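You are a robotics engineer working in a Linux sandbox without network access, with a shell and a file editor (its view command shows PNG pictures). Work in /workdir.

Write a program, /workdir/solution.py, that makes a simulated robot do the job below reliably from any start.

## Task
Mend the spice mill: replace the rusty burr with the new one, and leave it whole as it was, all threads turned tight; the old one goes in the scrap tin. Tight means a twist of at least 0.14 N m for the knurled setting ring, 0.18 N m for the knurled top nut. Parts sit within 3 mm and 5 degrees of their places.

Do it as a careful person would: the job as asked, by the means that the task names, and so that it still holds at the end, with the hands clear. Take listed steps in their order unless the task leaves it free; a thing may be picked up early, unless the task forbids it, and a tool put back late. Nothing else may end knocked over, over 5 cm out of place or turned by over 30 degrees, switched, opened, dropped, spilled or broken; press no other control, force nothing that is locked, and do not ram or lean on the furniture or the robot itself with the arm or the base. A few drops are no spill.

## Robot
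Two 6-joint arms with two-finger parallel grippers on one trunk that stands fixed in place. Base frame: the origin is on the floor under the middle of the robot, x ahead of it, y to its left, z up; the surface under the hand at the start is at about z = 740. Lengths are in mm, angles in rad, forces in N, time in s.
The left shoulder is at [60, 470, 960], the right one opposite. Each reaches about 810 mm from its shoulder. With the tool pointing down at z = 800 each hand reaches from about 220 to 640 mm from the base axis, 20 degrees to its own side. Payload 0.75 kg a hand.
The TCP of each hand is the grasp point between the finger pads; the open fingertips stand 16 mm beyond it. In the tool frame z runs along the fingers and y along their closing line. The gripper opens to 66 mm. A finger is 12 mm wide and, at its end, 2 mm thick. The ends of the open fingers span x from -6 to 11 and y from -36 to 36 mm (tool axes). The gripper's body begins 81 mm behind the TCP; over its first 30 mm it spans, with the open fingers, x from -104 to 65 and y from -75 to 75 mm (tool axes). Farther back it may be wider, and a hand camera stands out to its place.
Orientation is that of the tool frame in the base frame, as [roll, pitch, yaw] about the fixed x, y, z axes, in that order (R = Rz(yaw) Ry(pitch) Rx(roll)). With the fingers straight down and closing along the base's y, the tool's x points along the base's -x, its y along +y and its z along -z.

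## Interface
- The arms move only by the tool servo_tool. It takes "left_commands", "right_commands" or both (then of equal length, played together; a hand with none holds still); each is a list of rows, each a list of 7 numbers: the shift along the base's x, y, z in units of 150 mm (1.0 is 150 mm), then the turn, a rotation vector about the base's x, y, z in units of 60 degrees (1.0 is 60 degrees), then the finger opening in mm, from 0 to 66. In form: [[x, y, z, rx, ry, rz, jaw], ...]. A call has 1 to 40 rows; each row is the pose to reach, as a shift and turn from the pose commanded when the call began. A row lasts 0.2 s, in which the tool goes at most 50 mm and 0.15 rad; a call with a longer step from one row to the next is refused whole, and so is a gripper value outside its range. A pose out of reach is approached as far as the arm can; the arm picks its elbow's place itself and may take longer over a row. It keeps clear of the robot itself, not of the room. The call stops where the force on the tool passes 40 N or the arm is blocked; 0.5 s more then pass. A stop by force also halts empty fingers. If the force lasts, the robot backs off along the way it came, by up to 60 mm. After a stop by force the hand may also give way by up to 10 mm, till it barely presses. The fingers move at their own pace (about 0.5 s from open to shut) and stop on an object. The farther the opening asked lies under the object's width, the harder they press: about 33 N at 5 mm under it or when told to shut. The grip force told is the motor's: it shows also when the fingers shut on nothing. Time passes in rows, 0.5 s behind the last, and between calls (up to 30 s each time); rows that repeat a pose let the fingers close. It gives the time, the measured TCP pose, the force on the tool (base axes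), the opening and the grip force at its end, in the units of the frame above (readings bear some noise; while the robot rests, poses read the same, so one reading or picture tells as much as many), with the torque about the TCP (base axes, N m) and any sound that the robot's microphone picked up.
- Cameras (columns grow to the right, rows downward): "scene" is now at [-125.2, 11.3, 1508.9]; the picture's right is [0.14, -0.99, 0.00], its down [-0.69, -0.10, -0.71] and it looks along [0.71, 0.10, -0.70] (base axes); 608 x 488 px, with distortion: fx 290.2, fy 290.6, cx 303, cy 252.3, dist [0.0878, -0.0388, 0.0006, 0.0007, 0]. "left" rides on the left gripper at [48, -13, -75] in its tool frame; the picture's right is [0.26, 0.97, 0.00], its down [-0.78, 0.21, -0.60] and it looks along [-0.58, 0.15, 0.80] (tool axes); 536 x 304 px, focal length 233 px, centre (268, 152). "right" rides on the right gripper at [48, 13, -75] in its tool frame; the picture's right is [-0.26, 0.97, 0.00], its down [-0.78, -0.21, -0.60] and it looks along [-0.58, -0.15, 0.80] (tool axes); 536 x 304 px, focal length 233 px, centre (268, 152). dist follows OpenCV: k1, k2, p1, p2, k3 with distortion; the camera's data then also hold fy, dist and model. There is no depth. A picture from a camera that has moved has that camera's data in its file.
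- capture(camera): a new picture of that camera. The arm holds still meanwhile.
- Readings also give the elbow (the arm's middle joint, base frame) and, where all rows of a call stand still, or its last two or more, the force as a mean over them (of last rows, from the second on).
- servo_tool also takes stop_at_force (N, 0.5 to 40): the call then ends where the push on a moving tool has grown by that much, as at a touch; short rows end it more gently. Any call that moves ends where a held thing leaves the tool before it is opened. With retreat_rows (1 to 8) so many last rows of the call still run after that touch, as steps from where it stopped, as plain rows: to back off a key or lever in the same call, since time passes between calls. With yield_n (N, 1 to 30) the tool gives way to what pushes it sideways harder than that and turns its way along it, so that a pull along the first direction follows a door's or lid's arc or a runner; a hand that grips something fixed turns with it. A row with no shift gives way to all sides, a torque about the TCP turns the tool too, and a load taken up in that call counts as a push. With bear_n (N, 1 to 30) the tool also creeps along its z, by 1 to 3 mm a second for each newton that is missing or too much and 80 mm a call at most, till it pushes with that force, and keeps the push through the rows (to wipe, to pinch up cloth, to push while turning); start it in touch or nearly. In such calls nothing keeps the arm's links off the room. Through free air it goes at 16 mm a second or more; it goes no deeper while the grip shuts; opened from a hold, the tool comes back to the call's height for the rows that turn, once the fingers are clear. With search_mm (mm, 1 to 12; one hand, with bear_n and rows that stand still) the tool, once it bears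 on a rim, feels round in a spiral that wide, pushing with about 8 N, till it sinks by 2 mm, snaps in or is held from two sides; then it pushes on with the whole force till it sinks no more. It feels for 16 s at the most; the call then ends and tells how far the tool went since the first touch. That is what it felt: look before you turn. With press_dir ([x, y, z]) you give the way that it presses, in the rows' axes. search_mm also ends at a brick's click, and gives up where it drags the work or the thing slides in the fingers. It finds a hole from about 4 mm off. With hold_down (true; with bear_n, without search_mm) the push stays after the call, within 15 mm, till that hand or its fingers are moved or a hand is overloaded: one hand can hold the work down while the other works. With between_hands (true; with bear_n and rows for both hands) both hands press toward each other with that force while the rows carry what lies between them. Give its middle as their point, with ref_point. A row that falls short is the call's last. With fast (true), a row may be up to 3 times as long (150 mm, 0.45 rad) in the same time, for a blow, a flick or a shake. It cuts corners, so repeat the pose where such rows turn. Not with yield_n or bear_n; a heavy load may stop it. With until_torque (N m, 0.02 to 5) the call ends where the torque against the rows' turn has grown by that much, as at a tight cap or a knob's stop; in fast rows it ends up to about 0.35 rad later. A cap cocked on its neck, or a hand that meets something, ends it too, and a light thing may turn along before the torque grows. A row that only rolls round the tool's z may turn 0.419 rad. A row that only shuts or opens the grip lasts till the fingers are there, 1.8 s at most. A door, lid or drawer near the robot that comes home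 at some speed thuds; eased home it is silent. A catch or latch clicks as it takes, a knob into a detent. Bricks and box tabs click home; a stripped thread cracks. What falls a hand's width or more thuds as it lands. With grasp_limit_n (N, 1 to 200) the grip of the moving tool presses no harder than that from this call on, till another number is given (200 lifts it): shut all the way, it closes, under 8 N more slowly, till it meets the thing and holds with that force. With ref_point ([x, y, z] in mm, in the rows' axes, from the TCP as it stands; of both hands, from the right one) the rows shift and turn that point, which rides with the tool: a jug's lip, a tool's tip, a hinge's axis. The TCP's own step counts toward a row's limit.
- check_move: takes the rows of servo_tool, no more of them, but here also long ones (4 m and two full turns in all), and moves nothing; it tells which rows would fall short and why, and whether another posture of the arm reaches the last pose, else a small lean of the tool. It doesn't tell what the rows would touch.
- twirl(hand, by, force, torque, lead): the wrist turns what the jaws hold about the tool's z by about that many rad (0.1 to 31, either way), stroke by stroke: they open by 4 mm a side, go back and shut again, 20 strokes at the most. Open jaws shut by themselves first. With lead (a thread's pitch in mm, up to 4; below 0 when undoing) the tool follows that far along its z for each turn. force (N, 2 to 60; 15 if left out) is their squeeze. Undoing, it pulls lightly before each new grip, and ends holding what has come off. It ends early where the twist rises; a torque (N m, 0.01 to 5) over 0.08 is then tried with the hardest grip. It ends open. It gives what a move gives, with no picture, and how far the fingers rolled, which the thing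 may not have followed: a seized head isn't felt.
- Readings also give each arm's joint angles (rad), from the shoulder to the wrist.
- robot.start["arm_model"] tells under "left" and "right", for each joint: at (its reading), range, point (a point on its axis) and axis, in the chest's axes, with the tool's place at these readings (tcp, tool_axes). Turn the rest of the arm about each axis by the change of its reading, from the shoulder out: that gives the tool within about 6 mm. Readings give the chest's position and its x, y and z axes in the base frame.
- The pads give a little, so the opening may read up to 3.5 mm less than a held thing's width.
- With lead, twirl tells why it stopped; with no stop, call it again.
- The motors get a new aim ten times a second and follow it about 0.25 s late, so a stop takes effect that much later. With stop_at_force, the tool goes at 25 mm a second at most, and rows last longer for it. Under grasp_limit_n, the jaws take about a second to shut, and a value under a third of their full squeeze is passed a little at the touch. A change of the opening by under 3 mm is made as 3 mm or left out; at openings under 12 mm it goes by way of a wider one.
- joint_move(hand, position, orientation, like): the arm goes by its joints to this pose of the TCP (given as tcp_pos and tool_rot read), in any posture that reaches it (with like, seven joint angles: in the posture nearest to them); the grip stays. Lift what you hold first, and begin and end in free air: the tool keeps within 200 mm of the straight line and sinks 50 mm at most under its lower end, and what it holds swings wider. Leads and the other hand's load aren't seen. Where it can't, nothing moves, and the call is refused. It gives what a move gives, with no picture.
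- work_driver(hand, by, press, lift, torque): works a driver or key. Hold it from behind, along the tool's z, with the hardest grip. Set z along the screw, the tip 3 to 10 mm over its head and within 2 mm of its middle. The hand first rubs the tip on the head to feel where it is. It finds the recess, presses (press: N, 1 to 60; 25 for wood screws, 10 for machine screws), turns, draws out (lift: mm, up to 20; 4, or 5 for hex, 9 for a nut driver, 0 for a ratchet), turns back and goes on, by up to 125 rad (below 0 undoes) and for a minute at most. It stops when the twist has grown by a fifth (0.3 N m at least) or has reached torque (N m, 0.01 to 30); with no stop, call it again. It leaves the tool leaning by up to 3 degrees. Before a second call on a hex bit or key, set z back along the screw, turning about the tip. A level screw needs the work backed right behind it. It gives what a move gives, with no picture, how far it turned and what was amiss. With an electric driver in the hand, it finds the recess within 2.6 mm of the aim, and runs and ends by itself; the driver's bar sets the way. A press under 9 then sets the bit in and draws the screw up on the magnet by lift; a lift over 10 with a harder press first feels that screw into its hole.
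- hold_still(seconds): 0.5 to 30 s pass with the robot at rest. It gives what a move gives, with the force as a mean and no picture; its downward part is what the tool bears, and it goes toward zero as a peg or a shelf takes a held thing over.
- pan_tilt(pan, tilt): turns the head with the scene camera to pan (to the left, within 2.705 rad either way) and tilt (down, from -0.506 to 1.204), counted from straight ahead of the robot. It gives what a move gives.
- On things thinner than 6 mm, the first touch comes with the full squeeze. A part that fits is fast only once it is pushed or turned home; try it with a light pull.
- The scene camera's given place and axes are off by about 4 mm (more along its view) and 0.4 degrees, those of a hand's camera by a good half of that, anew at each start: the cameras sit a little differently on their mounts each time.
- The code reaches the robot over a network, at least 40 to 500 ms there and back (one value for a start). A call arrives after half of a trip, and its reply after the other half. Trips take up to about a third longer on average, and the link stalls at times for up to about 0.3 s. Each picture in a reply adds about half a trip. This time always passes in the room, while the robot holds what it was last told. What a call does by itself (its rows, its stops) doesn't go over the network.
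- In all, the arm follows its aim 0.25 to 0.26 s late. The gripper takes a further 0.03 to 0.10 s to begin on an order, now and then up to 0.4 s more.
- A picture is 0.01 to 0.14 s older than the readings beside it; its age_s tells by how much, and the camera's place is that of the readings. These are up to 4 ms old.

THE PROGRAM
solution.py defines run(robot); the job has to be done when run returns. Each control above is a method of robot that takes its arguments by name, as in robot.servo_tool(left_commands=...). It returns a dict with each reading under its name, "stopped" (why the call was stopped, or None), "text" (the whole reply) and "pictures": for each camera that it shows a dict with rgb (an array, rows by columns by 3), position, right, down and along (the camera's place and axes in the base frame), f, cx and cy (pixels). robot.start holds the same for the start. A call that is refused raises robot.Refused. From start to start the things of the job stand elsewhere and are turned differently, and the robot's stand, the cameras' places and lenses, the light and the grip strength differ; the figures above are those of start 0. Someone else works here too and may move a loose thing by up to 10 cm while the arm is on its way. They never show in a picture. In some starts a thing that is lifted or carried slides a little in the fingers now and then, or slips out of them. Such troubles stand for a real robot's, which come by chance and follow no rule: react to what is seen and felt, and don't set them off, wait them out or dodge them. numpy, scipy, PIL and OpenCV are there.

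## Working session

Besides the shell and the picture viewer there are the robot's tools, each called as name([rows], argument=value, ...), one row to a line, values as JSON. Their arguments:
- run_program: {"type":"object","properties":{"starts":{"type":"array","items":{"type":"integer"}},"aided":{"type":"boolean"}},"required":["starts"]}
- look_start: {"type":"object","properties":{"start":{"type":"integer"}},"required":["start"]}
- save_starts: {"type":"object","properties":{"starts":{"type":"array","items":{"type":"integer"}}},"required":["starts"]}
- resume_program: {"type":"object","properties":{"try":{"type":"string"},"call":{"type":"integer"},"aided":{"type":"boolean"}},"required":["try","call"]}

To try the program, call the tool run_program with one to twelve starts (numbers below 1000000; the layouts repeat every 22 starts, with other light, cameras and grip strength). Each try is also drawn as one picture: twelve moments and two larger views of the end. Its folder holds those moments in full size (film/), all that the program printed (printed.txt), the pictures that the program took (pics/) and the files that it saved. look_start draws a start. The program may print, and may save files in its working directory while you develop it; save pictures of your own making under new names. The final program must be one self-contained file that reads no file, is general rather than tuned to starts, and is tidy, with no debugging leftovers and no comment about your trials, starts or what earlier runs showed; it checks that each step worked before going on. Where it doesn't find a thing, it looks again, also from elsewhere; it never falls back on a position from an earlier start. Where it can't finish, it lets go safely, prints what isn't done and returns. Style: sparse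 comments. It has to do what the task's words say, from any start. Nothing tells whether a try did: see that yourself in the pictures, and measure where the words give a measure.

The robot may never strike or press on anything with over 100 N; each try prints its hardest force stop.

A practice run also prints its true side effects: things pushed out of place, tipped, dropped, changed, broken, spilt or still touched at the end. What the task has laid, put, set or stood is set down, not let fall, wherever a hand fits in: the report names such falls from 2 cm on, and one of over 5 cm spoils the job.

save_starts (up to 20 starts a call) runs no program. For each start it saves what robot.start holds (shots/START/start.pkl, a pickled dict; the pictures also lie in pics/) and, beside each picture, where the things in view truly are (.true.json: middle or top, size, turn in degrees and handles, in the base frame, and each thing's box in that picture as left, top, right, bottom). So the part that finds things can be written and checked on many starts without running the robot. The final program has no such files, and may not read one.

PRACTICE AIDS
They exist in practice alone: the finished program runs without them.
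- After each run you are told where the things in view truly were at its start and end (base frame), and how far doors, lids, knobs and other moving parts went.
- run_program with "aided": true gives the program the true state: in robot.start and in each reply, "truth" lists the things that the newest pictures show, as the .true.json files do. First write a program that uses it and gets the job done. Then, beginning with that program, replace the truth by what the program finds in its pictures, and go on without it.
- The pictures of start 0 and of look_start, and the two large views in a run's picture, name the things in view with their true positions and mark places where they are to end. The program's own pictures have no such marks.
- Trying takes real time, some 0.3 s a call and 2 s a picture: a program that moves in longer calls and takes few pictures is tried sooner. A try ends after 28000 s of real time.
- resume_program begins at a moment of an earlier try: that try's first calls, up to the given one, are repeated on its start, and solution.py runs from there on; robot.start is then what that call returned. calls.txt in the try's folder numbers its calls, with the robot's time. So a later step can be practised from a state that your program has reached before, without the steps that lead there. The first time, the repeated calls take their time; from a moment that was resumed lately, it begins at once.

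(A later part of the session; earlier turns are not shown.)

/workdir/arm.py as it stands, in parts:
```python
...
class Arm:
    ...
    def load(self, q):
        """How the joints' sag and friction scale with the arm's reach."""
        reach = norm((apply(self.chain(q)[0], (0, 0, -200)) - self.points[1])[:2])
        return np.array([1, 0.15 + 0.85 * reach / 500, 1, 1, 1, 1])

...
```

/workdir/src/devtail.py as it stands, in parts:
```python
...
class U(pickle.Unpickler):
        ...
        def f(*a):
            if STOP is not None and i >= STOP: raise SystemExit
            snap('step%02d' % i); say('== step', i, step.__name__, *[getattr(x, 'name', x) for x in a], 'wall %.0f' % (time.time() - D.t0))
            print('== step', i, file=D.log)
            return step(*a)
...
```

```bash
cd /workdir/src; cat bench.py job.py
```

```text
from arm import *

HERE, FAR_LEAN = np.eye(4), 0.4

# Views as lean, roll and the TCP's distance above the thing.
CLOSE_VIEWS = (0.1, -1.1, 55), (0.1, 1.1, 55)
ROUND_VIEWS = ((0.3, 0, 170), (0.25, 0, 70), (0.1, -1.4, 60), (0.1, -2.8, 60), (0.65, -1.0, 90), (0.65, 0.9, 90),
               (0.1, 2.4, 60), (0.1, 1.1, 55))


class Bench:
    """What is where, and the looks that tell."""

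    def __init__(self, robot):
        self.link = Link(robot)
        self.left, self.right = Arm(self.link, 'left'), Arm(self.link, 'right')
        self.places = {}
        self.mounted = {part: part.seat for part in (OLD_BURR, HOPPER, RING, CRANK, NUT)}

    def part_model(self, part, height):
        drooping = part is CRANK and self.mounted.get(NUT) != NUT.seat
        return [(DROOPING_CRANK if drooping else part.fitted or part.shape, pose((0, 0, height)))]

    def model(self, thing, without=None):
        parts = [part for part in self.mounted if part is not without] if thing is MILL else []
        return [(thing.shape, HERE)] + [entry for part in parts for entry in self.part_model(part, self.mounted[part])]

    def others(self, pic, thing, arm=None):
        """The rest of what is known to be near the camera's view, in its frame."""
        view = inv(pic.camera)
        others = [entry for other, T in self.places.items() if other is not thing and other not in self.mounted
                  and other is not (arm and arm.held) for entry in placed(self.model(other), view @ T)]
        if arm and arm.held not in (None, thing):
            others.append((arm.held.shape, inv(arm.lens) @ arm.grip))
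        return others

    def rest(self, *arms):
        for arm in arms:
            goal = arm.stance(arm.points[0] * (1, 1, 0) + (280, 70, TABLE + 310))
            if norm(gap(arm.tool, arm.forward(goal))[:3]) > 30:
                arm.travel(goal)

    def scene_search(self, thing):
        """Looks for the thing all over the table with the head's camera."""
        self.rest(self.left, self.right)
        for pan, tilt in (None, None), (-0.25, 0.85), (0.35, 0.85):
            if pan:
                self.link.call('pan_tilt', pan=pan, tilt=tilt)
            pic = self.link.capture('scene')
            fit = best_fit(pic, self.model(thing), upright(540, 60, TABLE), np.diag([8, 8, .1, .001, .001, .3]) ** 2,
                           400, thing.period / 2, self.others(pic, thing), (3, 2, 2))
            if fit and fit.likeness > 0.5:
                T = pic.camera @ fit.pose
                self.places[thing] = upright(T[0, 3], T[1, 3], TABLE, yaw_of(T))
                return
        raise Trouble(f'the {thing.name} is not to be seen')

    def view(self, arm, thing, place, lean, roll, distance):
        goal = arm.stance(place[:3, 3] + (0, 0, thing.height), lean, roll, (12 - 0.48 * distance, 0, distance))
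        near = norm(gap(arm.tool, place)[:2]) < 110 and thing is not MILL
        arm.travel(goal, TABLE + 45 if near else TRANSIT, None if arm.held else OPEN)
        return arm.look()

    def sight(self, survey, thing, pic):
        T, spread = survey.expect(pic.q)
        radius, swing = 3 * np.sqrt(np.diag(spread)[[0, 5]]) + (2, 0)
        fit = best_fit(pic, self.model(thing), pic.camera @ T, 4 * spread, radius, min(swing, thing.period / 2),
                       self.others(pic, thing, survey.arm))
        return bool(fit and fit.likeness > 0.4 and survey.add(pic.q, fit))

    def hand_search(self, arm, thing):
        """Looks round the thing's last known place with the hand's camera."""
        last = self.places[thing]
        for roll in 0, 2.1, -2.1:
            pic = self.view(arm, thing, last, 0.2, roll, 230 - thing.height / 2)
            fit = best_fit(pic, self.model(thing), last, np.diag([5, 5, 3, .02, .02, .2]) ** 2, 150, thing.period / 2,
                           self.others(pic, thing))
            if fit and fit.likeness > 0.45:
                T = pic.camera @ fit.pose
                self.places[thing] = upright(T[0, 3], T[1, 3], last[2, 3], yaw_of(T))
                return
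        self.scene_search(thing)

    def locate(self, arm, thing, views, drift=6.0, swing=0.02):
        """Measures the thing's place from the views, searching for it if need be, and returns the pictures."""
        for search in self.hand_search, self.hand_search, None:
            survey = Survey(arm, self.places[thing], (drift, drift, 0.3, 0.001, 0.001, swing))
            pics, spare = [], (len(views) - 2) // 3
            for view in views:
                pic = self.view(arm, thing, survey.place, *view)
                pics += [pic] * self.sight(survey, thing, pic)
                spare -= pic not in pics
                if spare < 0 and pic not in pics:
                    break
            else:
                T = survey.place
                self.places[thing] = upright(T[0, 3], T[1, 3], self.places[thing][2, 3], yaw_of(T))
                for pic in pics:
                    pic.camera = arm.camera(pic.q, arm.errors)
                return pics
            if search:
                search(arm, thing)
                drift, swing = 10, 0.3
        raise Trouble(f'the {thing.name} could not be measured')

    def measure(self, part, pics, heights, spread, yaws=(0,), shape=None):
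        """The likeliest pose of a part on the spindle in the mill's frame, and its likeness."""
        results = []
        for height, yaw in ((height, yaw) for height in heights for yaw in yaws):
            start, fits = upright(0, 0, height, yaw), []
            for pic in pics:
                mill = inv(pic.camera) @ self.places[MILL]
                fit = refine(pic, [(shape or part.fitted or part.shape, HERE)], mill @ start, np.diag(spread) ** 2,
                             placed(self.model(MILL, without=part), mill))
                if fit:
                    fits.append(np.r_[fit.likeness, untwist(inv(mill @ start) @ fit.pose)])
            if fits:
                mean = np.mean(fits, 0)
                results.append((mean[0], start @ twist(mean[1:])))
        return max(results, key=lambda result: result[0], default=(0, HERE))

    def check_grip(self, arm, pic):
        """Sees how the held part sits in the fingers."""
        part, axes = arm.held, block_diag(arm.grip[:3, :3], arm.grip[:3, :3])
        spread = axes.T @ np.diag([1, 0.3, 0.7, 0.01, 0.02, 0.1 * bool(part.period) + 0.001]) ** 2 @ axes
        shape = part.fitted if part.fitted and norm(gap(arm.tool, self.places[MILL])[:2]) < 40 else part.shape
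        best = 0.3, arm.grip
        for dx, dz in (0, 0), (-3, 0), (3, 0), (0, 4), (0, 8):
            fit = refine(pic, [(shape, HERE)], inv(arm.lens) @ moved(arm.grip, dx, 0, dz), spread,
                         self.others(pic, part, arm), reaches=(4, 3, 2))
            if fit:
                score = fit.likeness - 0.03 * norm(gap(arm.grip, arm.lens @ fit.pose)[:3])
                best = max(best, (score, arm.lens @ fit.pose), key=lambda entry: entry[0])
        arm.grip = best[1]

    def free_spot(self, part, arms, yaw=0.0):
        """A place on the bare table, near the mill, that the arms reach; yaw counts from the first arm's bearing."""
        middles, room = bare_table(self.link.capture('scene'))
        yaws = yaw + arms[0].bearing(middles.T)
        feet = middles - part.middle * np.c_[np.cos(yaws), np.sin(yaws), 0 * yaws]
        for other, T in self.places.items():
            if other is not part and other not in self.mounted:
                room = np.minimum(room, norm(middles - apply(T, (other.middle, 0, 0)), axis=1) - other.radius)
        to_mill = norm(feet - self.places[MILL][:3, 3], axis=1)
        cost = to_mill + 3 * np.maximum(part.radius + 65 - room, 0) + 10 * np.maximum(part.berth - to_mill, 0)
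        for arm in arms:
            reach = norm((feet - arm.points[0])[:, :2], axis=1)
            farthest = 545 + 290 * (FAR_LEAN if arm is self.right else part.lean)
            cost += 10 * abs(reach - np.clip(reach, 320, farthest))
        cost[(room < part.radius + 25) | (middles[:, 0] < 275 + part.radius)] = np.inf
        best = cost.argmin()
        if cost[best] > 900:
            raise Trouble(f'there is no room for the {part.name}')
        return upright(*feet[best], yaws[best])
from bench import *

STROKE, SLACK = 2.7, 19


class Job(Bench):
    def steps(self):
        steps = [('find the mill, the tray and the tin', self.overview), ('find the new burr', self.find_spare),
                 ('measure the mill', self.measure_mill)]
        steps += [(f'take off the {part.name}', self.take_off, part) for part in (NUT, CRANK, RING, HOPPER, OLD_BURR)]
        steps += [('put the rusty burr in the scrap tin', self.scrap), ('fetch the new burr', self.fetch)]
        steps += [(f'fit the {part.name}', self.put_on, part) for part in (NEW_BURR, HOPPER, RING, CRANK, NUT)]
        return steps + [('set the crank straight', self.straighten)]

    def overview(self):
        for thing in MILL, TRAY, TIN:
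            self.scene_search(thing)

    def find_spare(self):
        self.locate(self.right, TRAY, ROUND_VIEWS, swing=0.15)
        self.places[NEW_BURR] = moved(self.places[TRAY], dz=FLOOR)
        self.locate(self.right, NEW_BURR, CLOSE_VIEWS)
        self.touch(self.right, NEW_BURR, 7.5)
        self.rest(self.right)

    def measure_mill(self):
        self.locate(self.left, MILL, ROUND_VIEWS, swing=1.1)
        self.places[HANDOVER] = self.free_spot(OLD_BURR, (self.left, self.right))
        self.touch(self.left, MILL, 0)

    def touch(self, arm, thing, aside):
        """Touches the thing's top with the shut fingertips, to learn how far they are from the camera."""
        top, tip = apply(self.places[thing], (0, 0, thing.height)), np.array([4.5, 0, FINGERTIP])
        above, below = (arm.stance(top + (0, 0, dz), 0, 0, tip - (aside, 0, 0)) for dz in (12, -9))
        arm.travel(above, top[2] + 25, jaw=0)
        arm.settle(above, tip, across=1.5, along=4)
        arm.go(below, 20, free=False)
        if not self.bears(arm, below) or apply(arm.tool, tip)[2] > top[2] + 8:
            raise Trouble(f'the fingertips did not meet the {thing.name}')
        arm.learn_height(tip, top[2])
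        arm.go(arm.raised(above, 15), 80, OPEN)

    # Gripping and letting go

    def roll_for(self, arm, part, place, back=None):
        """The wrist's roll for gripping a part, such that it can also be held at the pose back."""
        if not part.period:
            return 0.0
        rolls = np.array([[wrap(yaw_of(T) + flip - arm.bearing(T[:3, 3])) for T in (place, place if back is None else back)]
                          for flip in (0, np.pi)])
        return rolls[abs(rolls).max(1).argmin(), 0]

    def gripping(self, arm, part, place, roll, lean=None):
        return arm.stance(apply(place, (0, 0, part.grip - 10)), part.lean if lean is None else lean, roll, (0, 0, 10))

    def holding(self, arm, place, roll=None):
        """The stance that holds the part upright at the place, turned like it unless a roll is given."""
        mouth = (0, 0, arm.held.bore)
        if roll is None:
            turn = yaw_of(arm.tool @ arm.grip) - arm.bearing((arm.tool @ arm.grip)[:3, 3]) - arm.q[5]
            roll = wrap(yaw_of(place) - arm.bearing(place[:3, 3]) - turn) if arm.held.period else 0.0
        return arm.stance(apply(place, mouth), arm.lean, np.clip(roll, -2.95, 2.95), apply(arm.grip, mouth))

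    def shut_on(self, arm, part, place, goal):
        arm.settle(goal, (0, 0, 10))
        if norm(gap(arm.tool, arm.forward(goal))[:3]) > 6:
            raise Trouble(f'the fingers did not get round the {part.name}')
        arm.relax(jaw=0)
        if abs(arm.reading('opening') - part.width) > 3:
            raise Trouble(f'the fingers missed the {part.name}')
        arm.held, arm.grip, arm.lean = part, inv(arm.tool) @ place, arm.lean_of(goal)
        arm.grip[1, 3] = 0

    def grasp(self, arm, part, place, roll, lean=None):
        goal = self.gripping(arm, part, place, roll, lean)
        arm.travel(goal, TRANSIT if part in self.mounted else place[2, 3] + part.height + 25, part.width + SLACK)
        self.shut_on(arm, part, place, goal)

    def release(self, arm):
        part, arm.held = arm.held, None
        arm.relax(jaw=part.width + SLACK)

    def pick(self, arm, part, lean=None):
        self.rest(*(other for other in self.link.arms if other is not arm))
        roll = self.roll_for(arm, part, self.places[part], self.places[MILL])
        self.locate(arm, part, ((0.1, roll, 200), (0.1, roll, 45)), drift=8, swing=0.08)
        self.grasp(arm, part, self.places[part], self.roll_for(arm, part, self.places[part], self.places[MILL]), lean)
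        arm.rise()

    def bears(self, arm, goal):
        lag = arm.tool[2, 3] - arm.forward(goal)[2, 3]
        return lag > 3.5 or lag > 0.5 and arm.reading('ft_force')[2] > 4

    def set_down(self, arm, place):
        part = arm.held
        arm.travel(self.holding(arm, moved(place, dz=18)))
        self.check_grip(arm, arm.look())
        for depth in 1, 4, 8, 12:
            goal = self.holding(arm, moved(place, dz=-depth))
            arm.go(goal, 25, free=False)
            if self.bears(arm, goal):
                break
        T = arm.tool @ arm.grip
        if abs(T[2, 3] - place[2, 3]) > 10:
            raise Trouble(f'the {part.name} did not come to rest where it should')
        self.places[part] = upright(T[0, 3], T[1, 3], place[2, 3], yaw_of(T))
        self.release(arm)
        self.locate(arm, part, ((arm.lean, arm.q[5], 45),), drift=3, swing=0.05)

    def lay_aside(self, arm):
        part, T = arm.held, arm.tool @ arm.grip
        arms = [arm]
        if part in (OLD_BURR, NEW_BURR):
            self.places.pop(HANDOVER, None)
            arms = self.link.arms
        self.set_down(arm, self.free_spot(part, arms, yaw_of(T) - arm.bearing(T[:3, 3])))

    # Work at the mill

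    def on_mill(self, height):
        return moved(self.places[MILL], dz=height)

    def height(self, arm):
        return apply(arm.tool @ arm.grip, (0, 0, 0))[2] - TABLE

    def regrip(self, part, roll):
        self.release(self.left)
        self.left.roll(roll)
        place = self.on_mill(self.mounted[part])
        self.shut_on(self.left, part, place, self.gripping(self.left, part, place, roll))

    def comes_loose(self):
        """Pulls lightly at the held part, and goes back if it stays."""
        arm = self.left
        aim, z = arm.aim, arm.tool[2, 3]
        arm.go(arm.raised(arm.q, 7), 20, free=False)
        if arm.tool[2, 3] > z + 3.5:
            return True
        arm.send([aim])
        return False

    def unscrew(self, part):
        arm, top = self.left, part.seat + part.thread
        self.grasp(arm, part, self.on_mill(self.mounted[part]), -STROKE)
        for _ in range(16):
            arm.roll(STROKE)
            self.mounted[part] = min(self.mounted[part] + part.pitch * STROKE / np.pi, top)
            if self.mounted[part] == top and self.comes_loose():
                return
            self.regrip(part, -STROKE)
        raise Trouble(f'the {part.name} does not come loose')

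    def lift_off(self):
        arm = self.left
        part = arm.held
        arm.go(self.holding(arm, self.on_mill(TIP - part.bore + 10), arm.q[5]), 70, free=False)
        self.mounted.pop(part, None)
        self.places[part] = self.places[MILL]
        arm.rise()

    def take_off(self, part):
        arm = self.left
        if part in self.mounted:
            self.locate(arm, MILL, CLOSE_VIEWS[::-1], drift=3)
            if part.pitch:
                self.unscrew(part)
            else:
                place = self.on_mill(self.mounted[part])
                self.grasp(arm, part, place, self.roll_for(arm, part, place))
            self.lift_off()
            self.lay_aside(arm)

    def scrap(self):
        arm = self.right
        self.scene_search(TIN)
        self.locate(arm, TIN, ((FAR_LEAN, 0, 190), (FAR_LEAN, 0, 90)), drift=10, swing=0.15)
        self.pick(arm, OLD_BURR, arm.lean_of(self.gripping(arm, OLD_BURR, self.places[TIN], 0, FAR_LEAN)))
        self.set_down(arm, moved(self.places[TIN], dz=FLOOR))

    def fetch(self):
        self.pick(self.right, NEW_BURR, FAR_LEAN)
        self.lay_aside(self.right)
        self.rest(self.right)
        self.locate(self.left, MILL, CLOSE_VIEWS, drift=3)

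    def thread_on(self):
        """Lowers the held part over the spindle's tip and past its steps."""
        arm = self.left
        part, roll = arm.held, STROKE if arm.held.pitch else None
        entry, rest = TIP - part.bore, part.seat + part.thread

        def at(height):
            return self.holding(arm, self.on_mill(height), roll)

        arm.travel(at(entry + 30))
        pic = arm.look()
        self.check_grip(arm, pic)
        survey = Survey(arm, self.places[MILL], (2, 2, 0.3, 0.001, 0.001, 0.004))
        if self.sight(survey, MILL, pic):
            self.places[MILL] = upright(*survey.place[:2, 3], TABLE, yaw_of(self.places[MILL]))
        arm.go(at(entry + 5), 60)
        arm.settle(at(entry + 5), apply(arm.grip, (0, 0, part.bore)), across=0.8, along=2.5)
        self.mounted[part] = rest
        if part is not NUT:
            arm.go(at(entry - 7), 20, free=False)
        for ledge in [entry] if part is NUT else [step - part.bore for step in (SHOULDER, FLATS) if step > rest + part.bore]:
            if self.height(arm) > ledge - 7:
                arm.go(at(ledge - 10), 20, free=False)
            for _ in range(3):
                if self.height(arm) < ledge - 5.5 and part is not NUT or self.feel(arm) and ledge < rest + 8:
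                    break
            else:
                raise Trouble(f'the {part.name} does not go on the spindle')
        arm.go(at(rest - 5), 50, free=False)
        if abs(self.height(arm) - rest + 1) > 6:
            raise Trouble(f'the {part.name} does not reach its seat')

    def feel(self, arm):
        """Lets the arm feel for the hole; tells whether it found it."""
        arm.send([arm.aim] * 3, bear_n=6, search_mm=4, press_dir=[0, 0, -1])
        found = 'sank' in arm.reply['text']
        return found

    def screw_down(self, part):
        arm = self.left
        arm.roll(-STROKE, 0.3)
        if self.comes_loose():
            raise Trouble(f'the {part.name} has not caught its thread')
        free, turned_from = [], STROKE
        for _ in range(16):
            self.mounted[part] = max(self.mounted[part] - part.pitch * (turned_from - arm.q[5]) / 2 / np.pi, part.seat)
            if arm.q[5] < -1.2:
                self.regrip(part, STROKE)
            turned_from = arm.q[5]
            if arm.roll(-STROKE, 0.3, until_torque=0.1):
                free.append(float(arm.reading('torque')[2]))
            elif self.tighten(part, np.clip(np.mean(free or [0.07]), 0.04, 0.1)):
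                self.mounted[part] = part.seat
                return
        raise Trouble(f'the {part.name} does not get tight')

    def tighten(self, part, friction):
        """Turns on in small steps till the twist is safely over what is asked."""
        arm, twists = self.left, [0]
        if arm.q[5] < -1.2:
            self.regrip(part, STROKE)
        for _ in range(12):
            arm.roll(arm.aim[5] - 0.11)
            twists.append(arm.reading('torque')[2] - friction)
            if np.mean(twists[-2:]) > part.torque + 0.07:
                return True
        return np.mean(sorted(twists)[-3:]) > part.torque + 0.02

    def put_on(self, part):
        arm = self.left
        self.pick(arm, part)
        self.thread_on()
        if part.pitch:
            self.screw_down(part)
        self.release(arm)
        pics = self.locate(arm, MILL, CLOSE_VIEWS, drift=3)
        likeness, T = self.measure(part, pics, (part.seat, part.seat + 6), (0.5, 0.5, 4, 0.02, 0.02, 0.05))

    def straighten(self):
        arm = self.left
        for _ in range(4):
            pics = self.locate(arm, MILL, CLOSE_VIEWS, drift=3, swing=0.002)
            _, T = self.measure(CRANK, pics, (CRANK.seat,), (0.3, 0.3, 0.5, 0.005, 0.005, 0.08), (-0.08, 0, 0.08))
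            if abs(yaw_of(T)) < 0.035:
                return
            knob = self.on_mill(CRANK.seat) @ upright(0, 0, 0, -0.2 * yaw_of(T)) @ pose((-80, 0, 24))
            goal = arm.stance(knob[:3, 3], 0, self.roll_for(arm, CRANK, knob), (0, 0, 10))
            arm.travel(goal, jaw=52)
            arm.settle(goal, (0, 0, 10))
            arm.relax(jaw=0)
            arm.relax(jaw=52)

    def recover(self):
        pass

    def work(self, first=0):
        for name, step, *arguments in self.steps()[first:]:
            step(*arguments)
        self.rest(self.left, self.right)


def run(robot):
    Job(robot).work()
```

```bash
cd /workdir; cat src/lg.sh src/vf.py src/vp.py src/_smoke.py src/devkit.py; ls runs/022_start14 runs/020_start2; cat runs/020_start2/out.txt | cut -c1-200
```

```text
#!/bin/bash
# lg.sh run from to
awk -v a=$2 -v b=$3 '/^[0-9]+ /{n=$1} n>=a && n<=b' /workdir/runs/$1*/log.txt | grep -v -E '^    (fit|sight)|captu' | sed -E "s/servo //; s/  */ /g; s/\[ /[/g; s/; the commanded pose is now the measured one//; s/stopped in row ([0-9]+) \((left|right) hand\)/STOP\1/; s/the (left|right) tool went since the first touch/went/; s/\{'bear_n[^}]*\}/SEARCH/; s/\{'until_torque[^}]*\}/UT/; s/joint . 0 \{'hand': '[a-z]*'\}/anchor/; s/ tilt 0.0//; s/stops so far[^N]*N//; s/it sank and bears again, or is held from two sides/sank/" | cut -c1-${4:-190}
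import sys,os
from devkit import *
def load_pic(run,n):
    calls=[int(l.split()[0]) for l in open(run+'/calls.txt') if 'capture' in l]
    files=sorted(glob.glob(run+'/pics/*.png'),key=lambda f:int(os.path.basename(f).split('_')[0]))
    f=files[calls.index(n)-len(calls)]
    d=json.load(open(f[:-4]+'.json')); d['rgb']=cv2.imread(f)[...,::-1].copy()
    return Picture(d)
def shp(b,x):
    s=Shape(); s.bands,s.boxes=b,x; return s
if __name__=='__main__':
    run=glob.glob('/workdir/runs/%s*'%sys.argv[1])[0]; lo,hi=int(sys.argv[2]),int(sys.argv[3]); half=int(sys.argv[4]) if len(sys.argv)>4 else 100
    ims=[]
    for n,cam,fit,model,others in pickle.load(open(run+'/fits.pkl','rb')):
        if not lo<=n<=hi: continue
        pic=load_pic(run,n); model=[(shp(b,x),at) for b,x,at in model]; others=[(shp(b,x),at) for b,x,at in others]
        if fit:
            uv=outline(pic,model,fit[0],others)[1]
            ims.append(label(crop(pic,[uv],uv.mean(0) if len(uv) else pic.centre,half,max(1,int(round(200/half))),flip=False),'%d %.2f'%(n,fit[1])))
        else: ims.append(label(crop(pic,[],pic.centre,half,max(1,int(round(200/half))),flip=False),'%d none'%n))
    grid(ims,min(4,len(ims)))
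from vf import *
run=glob.glob('/workdir/runs/%s*'%sys.argv[1])[0]
ims=[]
for n in map(int,sys.argv[2:]):
    p=load_pic(run,n)
    ims.append(label(np.ascontiguousarray(show(p.rgb,S=2)[::-1,::-1][:, 200:880] if p.size[0]==536 else show(p.rgb,S=2)[300:908,270:950]),str(n)))
grid(ims,min(3,len(ims)))
import pickle,sys,os,importlib.util
os.makedirs('/workdir/tmp/smoke',exist_ok=True); os.chdir('/workdir/tmp/smoke')
spec=importlib.util.spec_from_file_location('solution','/workdir/solution.py'); m=importlib.util.module_from_spec(spec); spec.loader.exec_module(m)
class R:
    class Refused(Exception): pass
    start=pickle.load(open('/workdir/shots/1/start.pkl','rb'))
    def servo_tool(s,**k): return dict(s.start,stopped=None,text='')
    joint_move=capture=pan_tilt=hold_still=servo_tool
m.run(R())
import sys,glob,json,pickle,time
sys.path.insert(0,'/workdir/src')
from things import *
np.set_printoptions(precision=2,suppress=True,linewidth=180)
def show(rgb,ptsets=(),S=3,g=0.7):
    im=cv2.resize((255*(rgb[...,::-1]/255.)**g).astype(np.uint8),None,fx=S,fy=S,interpolation=cv2.INTER_CUBIC)
    cols=[(0,255,0),(255,0,255),(255,255,0),(0,0,255),(0,255,255),(255,128,0)]
    for i,P in enumerate(ptsets):
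        for u in P:
            if np.all(np.abs(u)<5000): cv2.circle(im,(int((u[0]+.5)*S),int((u[1]+.5)*S)),1,cols[i%6],-1)
    return im
def crop(pic,ptsets,centre,half=100,S=4,g=0.7,flip=True):
    im=show(pic.rgb,ptsets,S,g); im=np.pad(im,((half*S,half*S),(half*S,half*S),(0,0)))
    c=(np.clip(centre,0,pic.size-1).astype(int)+half)*S
    im=im[c[1]-half*S:c[1]+half*S,c[0]-half*S:c[0]+half*S]
    return np.ascontiguousarray(im[::-1,::-1] if flip else im)
def grid(ims,cols,out='/workdir/tmp/m.png'):
    ims=list(ims); h=max(i.shape[0] for i in ims); w=max(i.shape[1] for i in ims)
    ims=[np.pad(i,((0,h-i.shape[0]),(0,w-i.shape[1]),(0,0))) for i in ims]
    while len(ims)%cols: ims.append(ims[0]*0)
    cv2.imwrite(out,np.vstack([np.hstack(ims[i:i+cols]) for i in range(0,len(ims),cols)]))
def label(im,t):
    im=np.ascontiguousarray(im); cv2.putText(im,t,(4,14),0,0.5,(0,0,0),3); cv2.putText(im,t,(4,14),0,0.5,(0,255,255)); return im
def truth0(s):
    T={}
    for c in ['scene','left','right']:
        for th in json.load(open(f'/workdir/shots/{s%22}/pics/000_{c}.true.json'))['things']: T[th['name']]=th
    return T
runs/020_start2:
calls.txt
film.png
fits.pkl
log.txt
printed.txt
snap_0000_step00.pkl
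snap_0005_step01.pkl
snap_0032_step02.pkl
snap_0051_step03.pkl
snap_0116_grip.pkl
snap_0121_step04.pkl
snap_0139_grip.pkl
snap_0145_step05.pkl
snap_0185_grip.pkl
snap_0191_step06.pkl
snap_0207_grip.pkl
snap_0213_step07.pkl
snap_0228_grip.pkl
snap_0233_step08.pkl
snap_0256_grip.pkl
snap_0261_step09.pkl
snap_0274_grip.pkl
snap_0287_step10.pkl
snap_0300_grip.pkl
snap_0311_step11.pkl
snap_0326_grip.pkl
snap_0340_step12.pkl
snap_0354_grip.pkl
snap_0393_step13.pkl
snap_0406_grip.pkl
snap_0417_step14.pkl
snap_0431_grip.pkl
snap_0491_step15.pkl
solution.py

runs/022_start14:
calls.txt
film.png
fits.pkl
log.txt
moves.pkl
out.txt
printed.txt
snap_0000_step00.pkl
snap_0005_step01.pkl
snap_0038_step02.pkl
snap_0061_step03.pkl
snap_0131_grip.pkl
solution.pycat: runs/020_start2/out.txt: No such file or directory
```

```bash
cd /workdir; cat runs/022_start14/out.txt | cut -c1-220; grep -n "" runs/022_start14/log.txt | grep -v "fit r\|sight True" | cut -c1-170 | sed -n 20,60p
```

```text
#0 0s == step 0 overview wall 0
#3 6s scene mill [445.9 61.9 740.0] yaw -147.9 tilt 0.0 TRUE#3 [455.0, 67.0] foot 740.0 yaw -147.0 tilt 0
#4 6s scene tray [392.6 -147.2 740.0] yaw -56.0 tilt 0.0 TRUE#4 [397.0, -139.0] foot 740.0 yaw -56.0 tilt 0
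#5 6s scene scrap tin [614.1 -223.9 740.0] yaw -87.2 tilt 0.0 TRUE#5 [617.0, -221.0] foot 740.0 yaw -89.0 tilt 0
#5 6s == step 1 find_spare wall 35
#26 53s located tray [394.2 -146.6 740.0] yaw -55.4 tilt 0.0 TRUE#26 [397.0, -139.0] foot 740.0 yaw -56.0 tilt 0
#32 60s located new burr [393.6 -149.0 744.0] yaw -55.4 tilt 0.0 TRUE#32 [397.0, -139.0] foot 744.0 yaw -56.0 tilt 0
#35 67s touch right error 6.6 F [-6.6 -6.  24.2] lag 22.3
#35 67s    mount [-0.93  0.42 -4.45] was [-0.95 -3.09  0.03]
#38 73s == step 2 measure_mill wall 89
#56 115s located mill [445.6 63.0 740.0] yaw -148.1 tilt 0.0 TRUE#56 [455.0, 67.0] foot 740.0 yaw -147.0 tilt 0
#57 115s spot rusty burr [310.0 -10.0 740.0] yaw -62.5 tilt 0.0
#60 124s touch left error 1.0 F [ 2.6 -3.6  4.1] lag 4.1
#60 124s    mount [-2.13 -0.99 -5.74] was [-2.15 -1.51 -5.  ]
#61 125s == step 3 take_off top nut wall 157
#66 132s located mill [445.4 63.0 740.0] yaw -147.8 tilt 0.0 TRUE#66 [455.0, 67.0] foot 740.0 yaw -147.0 tilt 0
#119 249s loose False
#125 262s loose True
#128 265s spot top nut [410.0 270.0 740.0] yaw 175.1 tilt 0.0
#131 273s grip top nut shift [0. 0. 0.] turn [0. 0. 0.] now [411.0 269.5 758.7] yaw 23.8 tilt 0.8 TRUE#131 [407.0, 278.0] foot 757.0 yaw -78.0 tilt 0
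#136 280s located top nut [406.6 271.3 740.0] yaw 24.1 tilt 0.0 TRUE#136 [407.0, 278.0] foot 740.0 yaw -78.0 tilt 0
#136 280s end, wall 365
27:13 32.8 servo r 13  p [ 378.4 -138.1  833.2] j6 -1.47 F [-1.7 -2.8  0.2] Tz 0.04 o 65.9
28:14 32.8 captu r 0 {'camera': 'right'} p [ 378.4 -138.1  833.2] j6 -1.47 F [-1.7 -2.8  0.2] Tz 0.04 o 65.9
31:15 36.5 servo r 11  p [ 399.2 -134.2  836. ] j6 -2.82 F [-1.1 -1.8 -0.3] Tz 0.05 o 65.9
32:16 36.5 captu r 0 {'camera': 'right'} p [ 399.2 -134.2  836. ] j6 -2.82 F [-1.1 -1.8 -0.3] Tz 0.05 o 65.9
35:17 39.0 servo r 5  p [ 401.7 -135.3  836.2] j6 -1.17 F [-1.3 -2.   0. ] Tz -0.02 o 65.9
36:18 40.4 servo r 3  p [ 340.6 -158.4  847.3] j6 -1.18 F [ 0.3  0.7 -1.3] Tz 0.03 o 65.9
37:19 40.4 captu r 0 {'camera': 'right'} p [ 340.6 -158.4  847.3] j6 -1.18 F [ 0.3  0.7 -1.3] Tz 0.03 o 65.9
40:20 43.1 servo r 6  p [ 338.8 -159.4  848.8] j6 0.95 F [ 0.1  1.8 -1.1] Tz -0.04 o 65.9
41:21 44.5 servo r 3  p [ 375.9 -198.4  848.1] j6 0.96 F [-1.1 -0.1 -0.4] Tz 0.02 o 65.9
42:22 44.5 captu r 0 {'camera': 'right'} p [ 375.9 -198.4  848.1] j6 0.96 F [-1.1 -0.1 -0.4] Tz 0.02 o 65.9
45:23 48.8 servo r 14  p [ 407.3 -151.3  836.1] j6 2.39 F [-1.6 -1.3  0.6] Tz -0.06 o 65.9
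46:24 48.8 captu r 0 {'camera': 'right'} p [ 407.3 -151.3  836.1] j6 2.39 F [-1.6 -1.3  0.6] Tz -0.06 o 65.9
49:25 52.6 servo r 11  p [ 393.9 -163.8  828. ] j6 1.10 F [ 2.   2.1 -1.7] Tz 0.06 o 65.9
50:26 52.6 captu r 0 {'camera': 'right'} p [ 393.9 -163.8  828. ] j6 1.10 F [ 2.   2.1 -1.7] Tz 0.06 o 65.9
53:  * #26 53s located tray [394.2 -146.6 740.0] yaw -55.4 tilt 0.0 TRUE#26 [397.0, -139.0] foot 740.0 yaw -56.0 tilt 0
54:27 55.3 servo r 6  p [ 391.7 -165.3  828.6] j6 -1.14 F [-0.5 -0.1 -0.9] Tz 0.02 o 65.9
55:28 56.4 servo r 1  p [ 378.6 -143.   836. ] j6 -1.16 F [-1.9 -0.3  0.2] Tz 0.0 o 65.9
56:29 56.4 captu r 0 {'camera': 'right'} p [ 378.6 -143.   836. ] j6 -1.16 F [-1.9 -0.3  0.2] Tz 0.0 o 65.9
59:30 58.9 servo r 6  p [ 380.  -138.7  836. ] j6 1.09 F [0.7 0.3 0.3] Tz 0.0 o 65.9
60:31 59.9 servo r 1  p [ 396.5 -169.4  830.3] j6 1.10 F [ 1.9  1.7 -1.6] Tz -0.01 o 65.9
61:32 59.9 captu r 0 {'camera': 'right'} p [ 396.5 -169.4  830.3] j6 1.10 F [ 1.9  1.7 -1.6] Tz -0.01 o 65.9
64:  * #32 60s located new burr [393.6 -149.0 744.0] yaw -55.4 tilt 0.0 TRUE#32 [397.0, -139.0] foot 744.0 yaw -56.0 tilt 0
65:33 64.3 servo r 11  p [ 392.6 -150.2  819.2] j6 -0.05 F [-0.9 -1.   1.1] Tz 0.05 o 0.0
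66:34 65.3 servo r 1  p [ 390.2 -152.2  806.1] j6 -0.02 F [-0.9  0.1  1.1] Tz 0.0 o 0.0
67:35 67.4 servo r 6  p [ 393.8 -148.7  800.7] j6 -0.02 F [-6.6 -6.  24.2] Tz 0.01 o 0.0
68:  * #35 67s touch right error 6.6 F [-6.6 -6.  24.2] lag 22.3
69:  * #35 67s    mount [-0.93  0.42 -4.45] was [-0.95 -3.09  0.03]
70:36 69.2 servo r 3  p [ 390.3 -151.7  814.4] j6 -0.02 F [-0.6  0.1 -0.7] Tz -0.01 o 65.9
71:37 71.1 servo r 5  p [ 390.2 -152.2  958.1] j6 -0.05 F [-0.1 -0.2 -1.2] Tz 0.04 o 65.9
72:38 73.3 servo r 7  p [ 338.  -398.9 1046.4] j6 -0.07 F [1.3 0.3 1.1] Tz -0.03 o 65.9
73:  * #38 73s == step 2 measure_mill wall 89
74:== step 2
75:39 76.3 servo l 10  p [ 362.7  146.4 1058. ] j6 0.01 F [-1.6  2.3 -0.9] Tz 0.04 o 65.9
76:40 76.3 captu l 0 {'camera': 'left'} p [ 362.7  146.4 1058. ] j6 0.01 F [-1.6  2.3 -0.9] Tz 0.04 o 65.9
79:41 89.5 servo l 3  p [417.6  91.4 979. ] j6 0.00 F [-3.4  3.6 -1.8] Tz -0.02 o 65.9
80:42 89.5 captu l 0 {'camera': 'left'} p [417.6  91.4 979. ] j6 0.00 F [-3.4  3.6 -1.8] Tz -0.02 o 65.9
83:43 93.8 servo l 13  p [454.4  77.6 975. ] j6 -1.47 F [-3.8  3.8 -1.4] Tz 0.06 o 65.9
84:44 93.8 captu l 0 {'camera': 'left'} p [454.4  77.6 975. ] j6 -1.47 F [-3.8  3.8 -1.4] Tz 0.06 o 65.9
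87:45 97.8 servo l 11  p [457.6  59.7 978.6] j6 -2.84 F [-4.3  4.1 -1.9] Tz 0.02 o 65.9
88:46 97.8 captu l 0 {'camera': 'left'} p [457.6  59.7 978.6] j6 -2.84 F [-4.3  4.1 -1.9] Tz 0.02 o 65.9
91:47 100.4 servo l 5  p [457.3  59.5 978.7] j6 -1.15 F [-2.9  3.1 -0.6] Tz 0.0 o 65.9
```

```bash
cd /workdir/src; cat > _m1.py <<'E'
import pickle,glob,numpy as np
np.set_printoptions(precision=1,suppress=True,linewidth=200)
for run in sorted(glob.glob('/workdir/runs/022*')):
    M=pickle.load(open(run+'/moves.pkl','rb'))
    for side in ('left','right'):
        out=[]
        for j in range(6):
            A=[];b=[]
            for m in M:
                if m['side']!=side or m['by']!='go' or not m['free']: continue
                aims=m['aims']; prev=aims[-2] if len(aims)>1 else m['aim0']
                d=m['q'][j]-m['q0'][j]
                last=aims[-1][j]-prev[j]
                if abs(d)<0.03 or np.sign(last)!=np.sign(d) or abs(last)<0.004: continue
                A.append([1,np.sign(d)]); b.append((aims[-1][j]-m['q'][j])/m['load'][j])
            A=np.array(A);b=np.array(b)
            x=np.linalg.lstsq(A,b,rcond=None)[0]
            out.append('%5.1f %5.1f ±%3.1f(%2d)'%(*(x*1e3),np.std(b-A@x)*1e3,len(b)))
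        print(run[-2:],side[0],' | '.join(out))
E
python _m1.py
```

```text
10 l   0.7   3.0 ±2.7( 7) | -24.7  16.7 ±4.9(14) | -13.6  11.5 ±6.6(17) |   4.2   2.3 ±0.0( 2) |   4.8   4.9 ±4.9(17) |  -1.9   5.6 ±3.7(13)
10 r  -1.2   4.5 ±3.5( 7) | -21.0  14.4 ±5.3(15) | -13.5  10.9 ±7.6(14) |   7.0  12.8 ±0.0( 2) |   1.8   4.7 ±6.4(15) |   0.1   6.0 ±3.2( 6)
14 l   2.5   4.8 ±6.1( 7) | -20.3  15.5 ±10.4(19) | -20.7  13.9 ±21.3(18) |  -4.3   8.6 ±0.0( 2) |   6.8   5.5 ±13.8(17) |   2.1   9.1 ±4.9(13)
14 r  -0.8   4.0 ±3.9( 7) | -24.3  14.0 ±7.0(12) | -12.1   7.2 ±6.7(16) |  13.4   5.0 ±0.0( 2) |   5.0   3.5 ±5.3(15) |  -1.6   6.5 ±6.4( 7)
15 l  -0.9   2.4 ±3.6( 7) | -20.1  14.2 ±5.6(17) | -18.1  10.1 ±10.7(18) |   4.7  13.4 ±0.0( 2) |   6.2   2.5 ±5.8(18) |   0.7   7.5 ±3.0(13)
15 r  -2.9   3.1 ±4.8( 7) | -21.0  12.6 ±5.2(12) | -11.5   8.8 ±4.8(13) |   7.4   2.7 ±0.0( 2) |   1.4   5.0 ±5.3(12) |   2.1  10.3 ±5.5( 6)
16 l  -0.4   3.8 ±2.6( 6) | -20.9  14.7 ±7.6(17) | -16.2  11.6 ±19.7(15) |   1.5   3.4 ±0.0( 2) |   4.7   5.5 ±12.3(14) |  -2.0   5.6 ±3.9( 8)
16 r  -1.3   6.6 ±4.0( 7) | -22.0  12.8 ±6.4(14) | -10.8  11.9 ±7.1(15) |   7.5  12.4 ±0.0( 2) |   0.9   4.7 ±5.9(16) |   2.7  10.2 ±4.1( 6)
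17 l   0.9   3.8 ±2.9( 7) | -24.0  17.4 ±3.6(14) | -12.3  13.0 ±6.9(18) |   0.1   9.9 ±7.3( 3) |   3.5   6.4 ±5.8(17) |   0.8   7.8 ±3.2( 8)
17 r  -1.7   3.3 ±3.7( 7) | -23.0  14.0 ±5.3(14) |  -9.0   7.3 ±6.6(14) |   9.6   7.6 ±2.0( 3) |  -0.4   2.3 ±5.6(15) |   1.6   6.3 ±3.3( 7)
18 l  -0.8   2.5 ±4.3( 6) | -22.9  13.4 ±4.2(14) | -10.6  10.0 ±5.6(17) |   2.1   2.9 ±1.8( 3) |   0.7   4.8 ±5.0(18) |  -3.5   5.8 ±6.8(14)
18 r  -2.1   0.2 ±4.3( 7) | -19.6  11.4 ±5.8(13) | -15.3  10.7 ±10.5(17) |   1.3  -0.5 ±1.3( 3) |   1.3   5.6 ±7.0(15) |  -0.1   5.1 ±2.8( 8)
```

```bash
cd /workdir; src/lg.sh 022_start14 61 136 150; grep "shut miss" runs/022_start14/log.txt
```

```text
61 125.4 l 3 p [448.2 59.3 961.2] j6 -0.06 F [-0.9 0.9 -0.5] Tz -0.02 o 65.9
 * #61 125s == step 3 take_off top nut wall 157
== step 3
62 128.2 l 10 p [428.1 63.7 973.4] j6 1.05 F [3.9 -3.4 1.2] Tz -0.05 o 65.9
64 131.1 l 6 p [426.6 62.6 974.3] j6 -1.18 F [0.4 -0.2 -0.6] Tz 0.04 o 65.9
65 132.2 l 1 p [447.5 82.3 974.4] j6 -1.19 F [3. -3.8 1.3] Tz 0.0 o 65.9
 * #66 132s located mill [445.4 63.0 740.0] yaw -147.8 TRUE#66 [455.0, 67.0] foot 740.0 yaw -147.0 tilt 0
67 134.9 l 5 p [447.8 81.6 972.1] j6 -2.81 F [2.7 -3.2 0.8] Tz 0.02 o 65.9
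68 137.1 l 3 p [445.2 60.3 957.4] j6 -2.82 F [0.2 -1.4 0.9] Tz -0.01 o 44.2
69 138.3 l 2 p [444.1 62.6 918. ] j6 -2.76 F [4.2 -5.3 0.9] Tz -0.02 o 44.2
70 139.8 l 3 p [446.2 62.6 915.7] j6 -2.76 F [0.7 -0.8 -1.7] Tz -0.01 o 44.2
71 141.2 l 3 p [445.3 60.9 920.1] j6 -2.77 F [4.7 -4.2 -0.3] Tz -0.04 o 44.2
72 142.6 l 3 p [444.6 62.1 919.9] j6 -2.77 F [0.1 -1.5 -0.5] Tz 0.01 o 44.2
73 144.0 l 2 p [445.4 63. 919.8] j6 -2.77 F [-0.5 -1.4 3.7] Tz 0.06 o 25.0
 shut miss [-0.03 -0.03 -0.28]
74 147.8 l 15 p [446.5 62.5 920.3] j6 2.68 F [-0.4 0.7 2.5] Tz -0.04 o 24.3
75 149.3 l 2 p [447.1 61.7 920.4] j6 2.69 F [3. -2.9 0.7] Tz 0.01 o 43.2
76 153.1 l 15 p [447.5 61.4 921.8] j6 -2.69 F [2.4 -2.5 0.3] Tz 0.04 o 43.2
77 154.5 l 3 p [444.8 63. 919.7] j6 -2.77 F [-1.7 0.9 0.5] Tz -0.02 o 43.2
78 156.5 l 2 p [445.3 62.9 919.6] j6 -2.77 F [-0.5 0.7 0.1] Tz 0.0 o 25.0
 shut miss [0.07 0.05 0.8 ]
79 160.3 l 15 p [446.1 63.7 920.1] j6 2.68 F [0. -1. 1.5] Tz -0.01 o 25.0
80 161.5 l 2 p [446. 63.5 915.7] j6 2.69 F [4. -3.9 -0.3] Tz 0.02 o 43.8
81 165.3 l 15 p [447.9 63.5 919.2] j6 -2.69 F [2.5 -3.1 0.1] Tz 0.04 o 43.8
82 166.7 l 3 p [444.6 64.5 923.1] j6 -2.76 F [-1.7 2.4 -2.2] Tz 0.0 o 43.8
83 168.2 l 3 p [446.1 63. 919.1] j6 -2.76 F [-1.9 0.8 0.1] Tz 0.02 o 43.8
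84 169.6 l 3 p [444.2 63.5 917.4] j6 -2.75 F [-4.1 4.1 -0.6] Tz 0.04 o 43.8
85 171.5 l 2 p [444.2 63.1 917.4] j6 -2.75 F [1.7 -2.1 5. ] Tz -0.03 o 24.6
 shut miss [1.16 -0.08 3.81]
86 175.5 l 15 p [445.9 64.3 918.1] j6 2.69 F [-2.6 2. 0.2] Tz -0.07 o 24.6
87 176.9 l 2 p [446. 64.1 916.4] j6 2.70 F [-1.7 1.9 -0.7] Tz 0.0 o 43.5
88 180.8 l 15 p [446.6 64.4 917.4] j6 -2.68 F [0.9 -1.4 0.8] Tz 0.03 o 43.5
89 182.2 l 3 p [446. 63.6 920.3] j6 -2.76 F [3.2 -4. -0.3] Tz 0.02 o 43.5
90 183.6 l 3 p [444.6 62.7 921.5] j6 -2.76 F [2.1 -1.2 0.7] Tz 0.0 o 43.5
91 185.0 l 2 p [445.6 63. 921.3] j6 -2.76 F [0.8 1.5 1.1] Tz -0.04 o 25.0
 shut miss [-0.24 0.01 0.81]
92 188.8 l 15 p [446.3 63.2 921.9] j6 2.68 F [-2.1 1.1 1.8] Tz -0.04 o 24.6
93 190.3 l 2 p [446.9 62.6 918.8] j6 2.69 F [4.2 -3.2 0.6] Tz 0.01 o 43.8
94 194.4 l 15 p [447.7 62.6 923.7] j6 -2.69 F [1. -0.6 0.5] Tz 0.04 o 43.8
95 195.9 l 3 p [445.3 63.6 927.3] j6 -2.76 F [-1.2 1.4 -0.6] Tz 0.02 o 43.8
96 197.4 l 3 p [445.3 63.4 917.8] j6 -2.77 F [-1.4 1.9 -0.7] Tz -0.01 o 43.8
97 198.9 l 3 p [445.4 62.4 923.3] j6 -2.77 F [3. -3.8 0.2] Tz 0.0 o 43.8
98 200.9 l 2 p [445.9 62.7 924.2] j6 -2.77 F [0.5 1.2 0.1] Tz -0.03 o 25.0
 shut miss [-0.53 0.32 -1.27]
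99 204.7 l 15 p [446.4 63.1 924.6] j6 2.69 F [1. -1.4 5.5] Tz -0.04 o 25.0
100 206.1 l 2 p [446.3 63. 924.3] j6 2.69 F [-1.2 1. 0.2] Tz 0.05 o 43.8
101 210.0 l 15 p [447.3 61.9 924.4] j6 -2.69 F [2.2 -3.4 1.5] Tz 0.03 o 43.8
102 211.4 l 3 p [445.2 63.9 924.1] j6 -2.77 F [-1.3 2. -0.2] Tz 0.01 o 43.8
103 212.8 l 2 p [444.8 63.2 924.4] j6 -2.77 F [0.5 -0.3 1. ] Tz 0.02 o 24.6
 shut miss [0.53 -0.26 -0.56]
104 216.6 l 15 p [445.9 64.1 925. ] j6 2.69 F [-1.6 1.1 3.6] Tz -0.09 o 24.3
105 218.2 l 2 p [445.9 63.8 925.7] j6 2.69 F [-0.1 1.3 -0.2] Tz 0.01 o 43.5
106 222.2 l 15 p [447.7 63.9 927.1] j6 -2.69 F [0.2 -0.1 0.8] Tz 0.02 o 43.5
107 223.7 l 3 p [445.9 63.4 920.8] j6 -2.76 F [0.1 -0.1 0.3] Tz 0.01 o 43.5
108 225.1 l 3 p [444.8 63.2 923.7] j6 -2.76 F [-1.6 0.8 -1.6] Tz 0.0 o 43.5
109 227.1 l 2 p [445. 63. 923.9] j6 -2.76 F [2.5 -2.2 2.2] Tz 0.03 o 25.0
 shut miss [0.41 -0.03 0.78]
110 231.1 l 15 p [446.4 63.9 924.8] j6 2.70 F [-0.4 0.3 -0.1] Tz -0.02 o 25.0
111 232.5 l 2 p [447.1 62.7 924.6] j6 2.70 F [1.1 -1.7 0.6] Tz 0.0 o 44.2
112 236.3 l 15 p [447.5 62.8 925.8] j6 -2.69 F [3.1 -3.3 0.8] Tz 0.02 o 44.2
113 237.8 l 3 p [445.9 63.6 921.1] j6 -2.76 F [-0.6 1.1 0.3] Tz 0.04 o 44.2
114 239.2 l 3 p [445.7 62.4 929.3] j6 -2.76 F [4.6 -4. 1.2] Tz 0.02 o 44.2
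115 240.6 l 3 p [445.9 63.2 924.1] j6 -2.76 F [-0.1 1.3 -0.7] Tz 0.02 o 44.2
116 242.7 l 2 p [445.7 62.9 924. ] j6 -2.76 F [-0.5 1. 0. ] Tz 0.0 o 24.3
 shut miss [-0.36 0.06 1.51]
117 246.6 l 15 p [446.1 62.6 928. ] j6 2.69 F [-1.6 3. -1.3] Tz 0.01 o 24.3
118 247.9 l 2 p [445.2 63.1 928. ] j6 2.69 F [-2.4 1.8 -0.8] Tz 0.02 o 24.3
119 249.0 l 1 p [445.6 63.3 926.6] j6 2.69 F [-1.8 2.3 -1.7] Tz -0.05 o 24.3
 * #119 249s loose False
120 250.4 l 2 p [445.7 62.9 928. ] j6 2.69 F [0.5 -0.6 -0.6] Tz 0.01 o 43.5
121 254.2 l 15 p [445.8 62.4 929.1] j6 -2.69 F [2.1 -0.8 0.4] Tz 0.01 o 43.5
122 255.6 l 3 p [445. 62.4 925. ] j6 -2.76 F [0.7 -0.7 0.3] Tz 0.01 o 43.5
123 257.1 l 2 p [444.8 63. 923.4] j6 -2.76 F [4. -3.5 2.7] Tz -0.01 o 25.0
 shut miss [0.6 -0.04 2.39]
124 261.0 l 15 p [446.4 63.4 929.2] j6 2.69 F [-0.5 1.3 -0.9] Tz -0.01 o 24.3
125 262.3 l 2 p [446.1 63.7 934.5] j6 2.70 F [-3.9 4.9 -1.4] Tz -0.03 o 24.3
 * #125 262s loose True
126 263.3 l 1 p [445.7 63.1 942.9] j6 2.64 F [5.1 -4.5 0.6] Tz 0.07 o 24.3
127 264.6 l 1 p [443.8 64.9 959.2] j6 2.58 F [-2.3 1.8 -1. ] Tz 0.04 o 24.3
 * #128 265s spot top nut [410.0 270.0 740.0] yaw 175.1
129 270.7 l 24 p [413.1 267.5 959.7] j6 -0.13 F [2.4 -1.4 -0.3] Tz 0.06 o 24.3
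130 273.3 l 8 p [411.7 269.1 774.8] j6 -0.07 F [-0.2 -0.4 0.4] Tz -0.07 o 24.3
 * #131 273s grip top nut shift [0. 0. 0.] turn [0. 0. 0.] now [411.0 269.5 758.7] yaw 23.8 tilt 0.8 TRUE#131 [407.0, 278.0] foot 757.0 yaw -78.0 tilt
132 275.4 l 4 p [411.5 268.6 757.2] j6 -0.08 F [-0.9 2.6 8.1] Tz 0.0 o 24.3
133 277.0 l 2 p [411.7 266.8 758.3] j6 -0.08 F [-1.8 -0.2 -0.5] Tz 0.0 o 43.2
134 278.2 l 2 p [412.1 266.7 800.6] j6 -0.15 F [0.9 0.1 -0.4] Tz 0.02 o 43.2
135 279.7 l 2 p [403.2 272.2 804.1] j6 -0.15 F [3.2 -1.5 -1.3] Tz 0.03 o 65.9
 * #136 280s located top nut [406.6 271.3 740.0] yaw 24.1 TRUE#136 [407.0, 278.0] foot 740.0 yaw -78.0 tilt 0
 * #136 280s end, wall 365
    shut miss [-0.03 -0.03 -0.28]
    shut miss [0.07 0.05 0.8 ]
    shut miss [ 1.16 -0.08  3.81]
    shut miss [-0.24  0.01  0.81]
    shut miss [-0.53  0.32 -1.27]
    shut miss [ 0.53 -0.26 -0.56]
    shut miss [ 0.41 -0.03  0.78]
    shut miss [-0.36  0.06  1.51]
    shut miss [ 0.6  -0.04  2.39]
```

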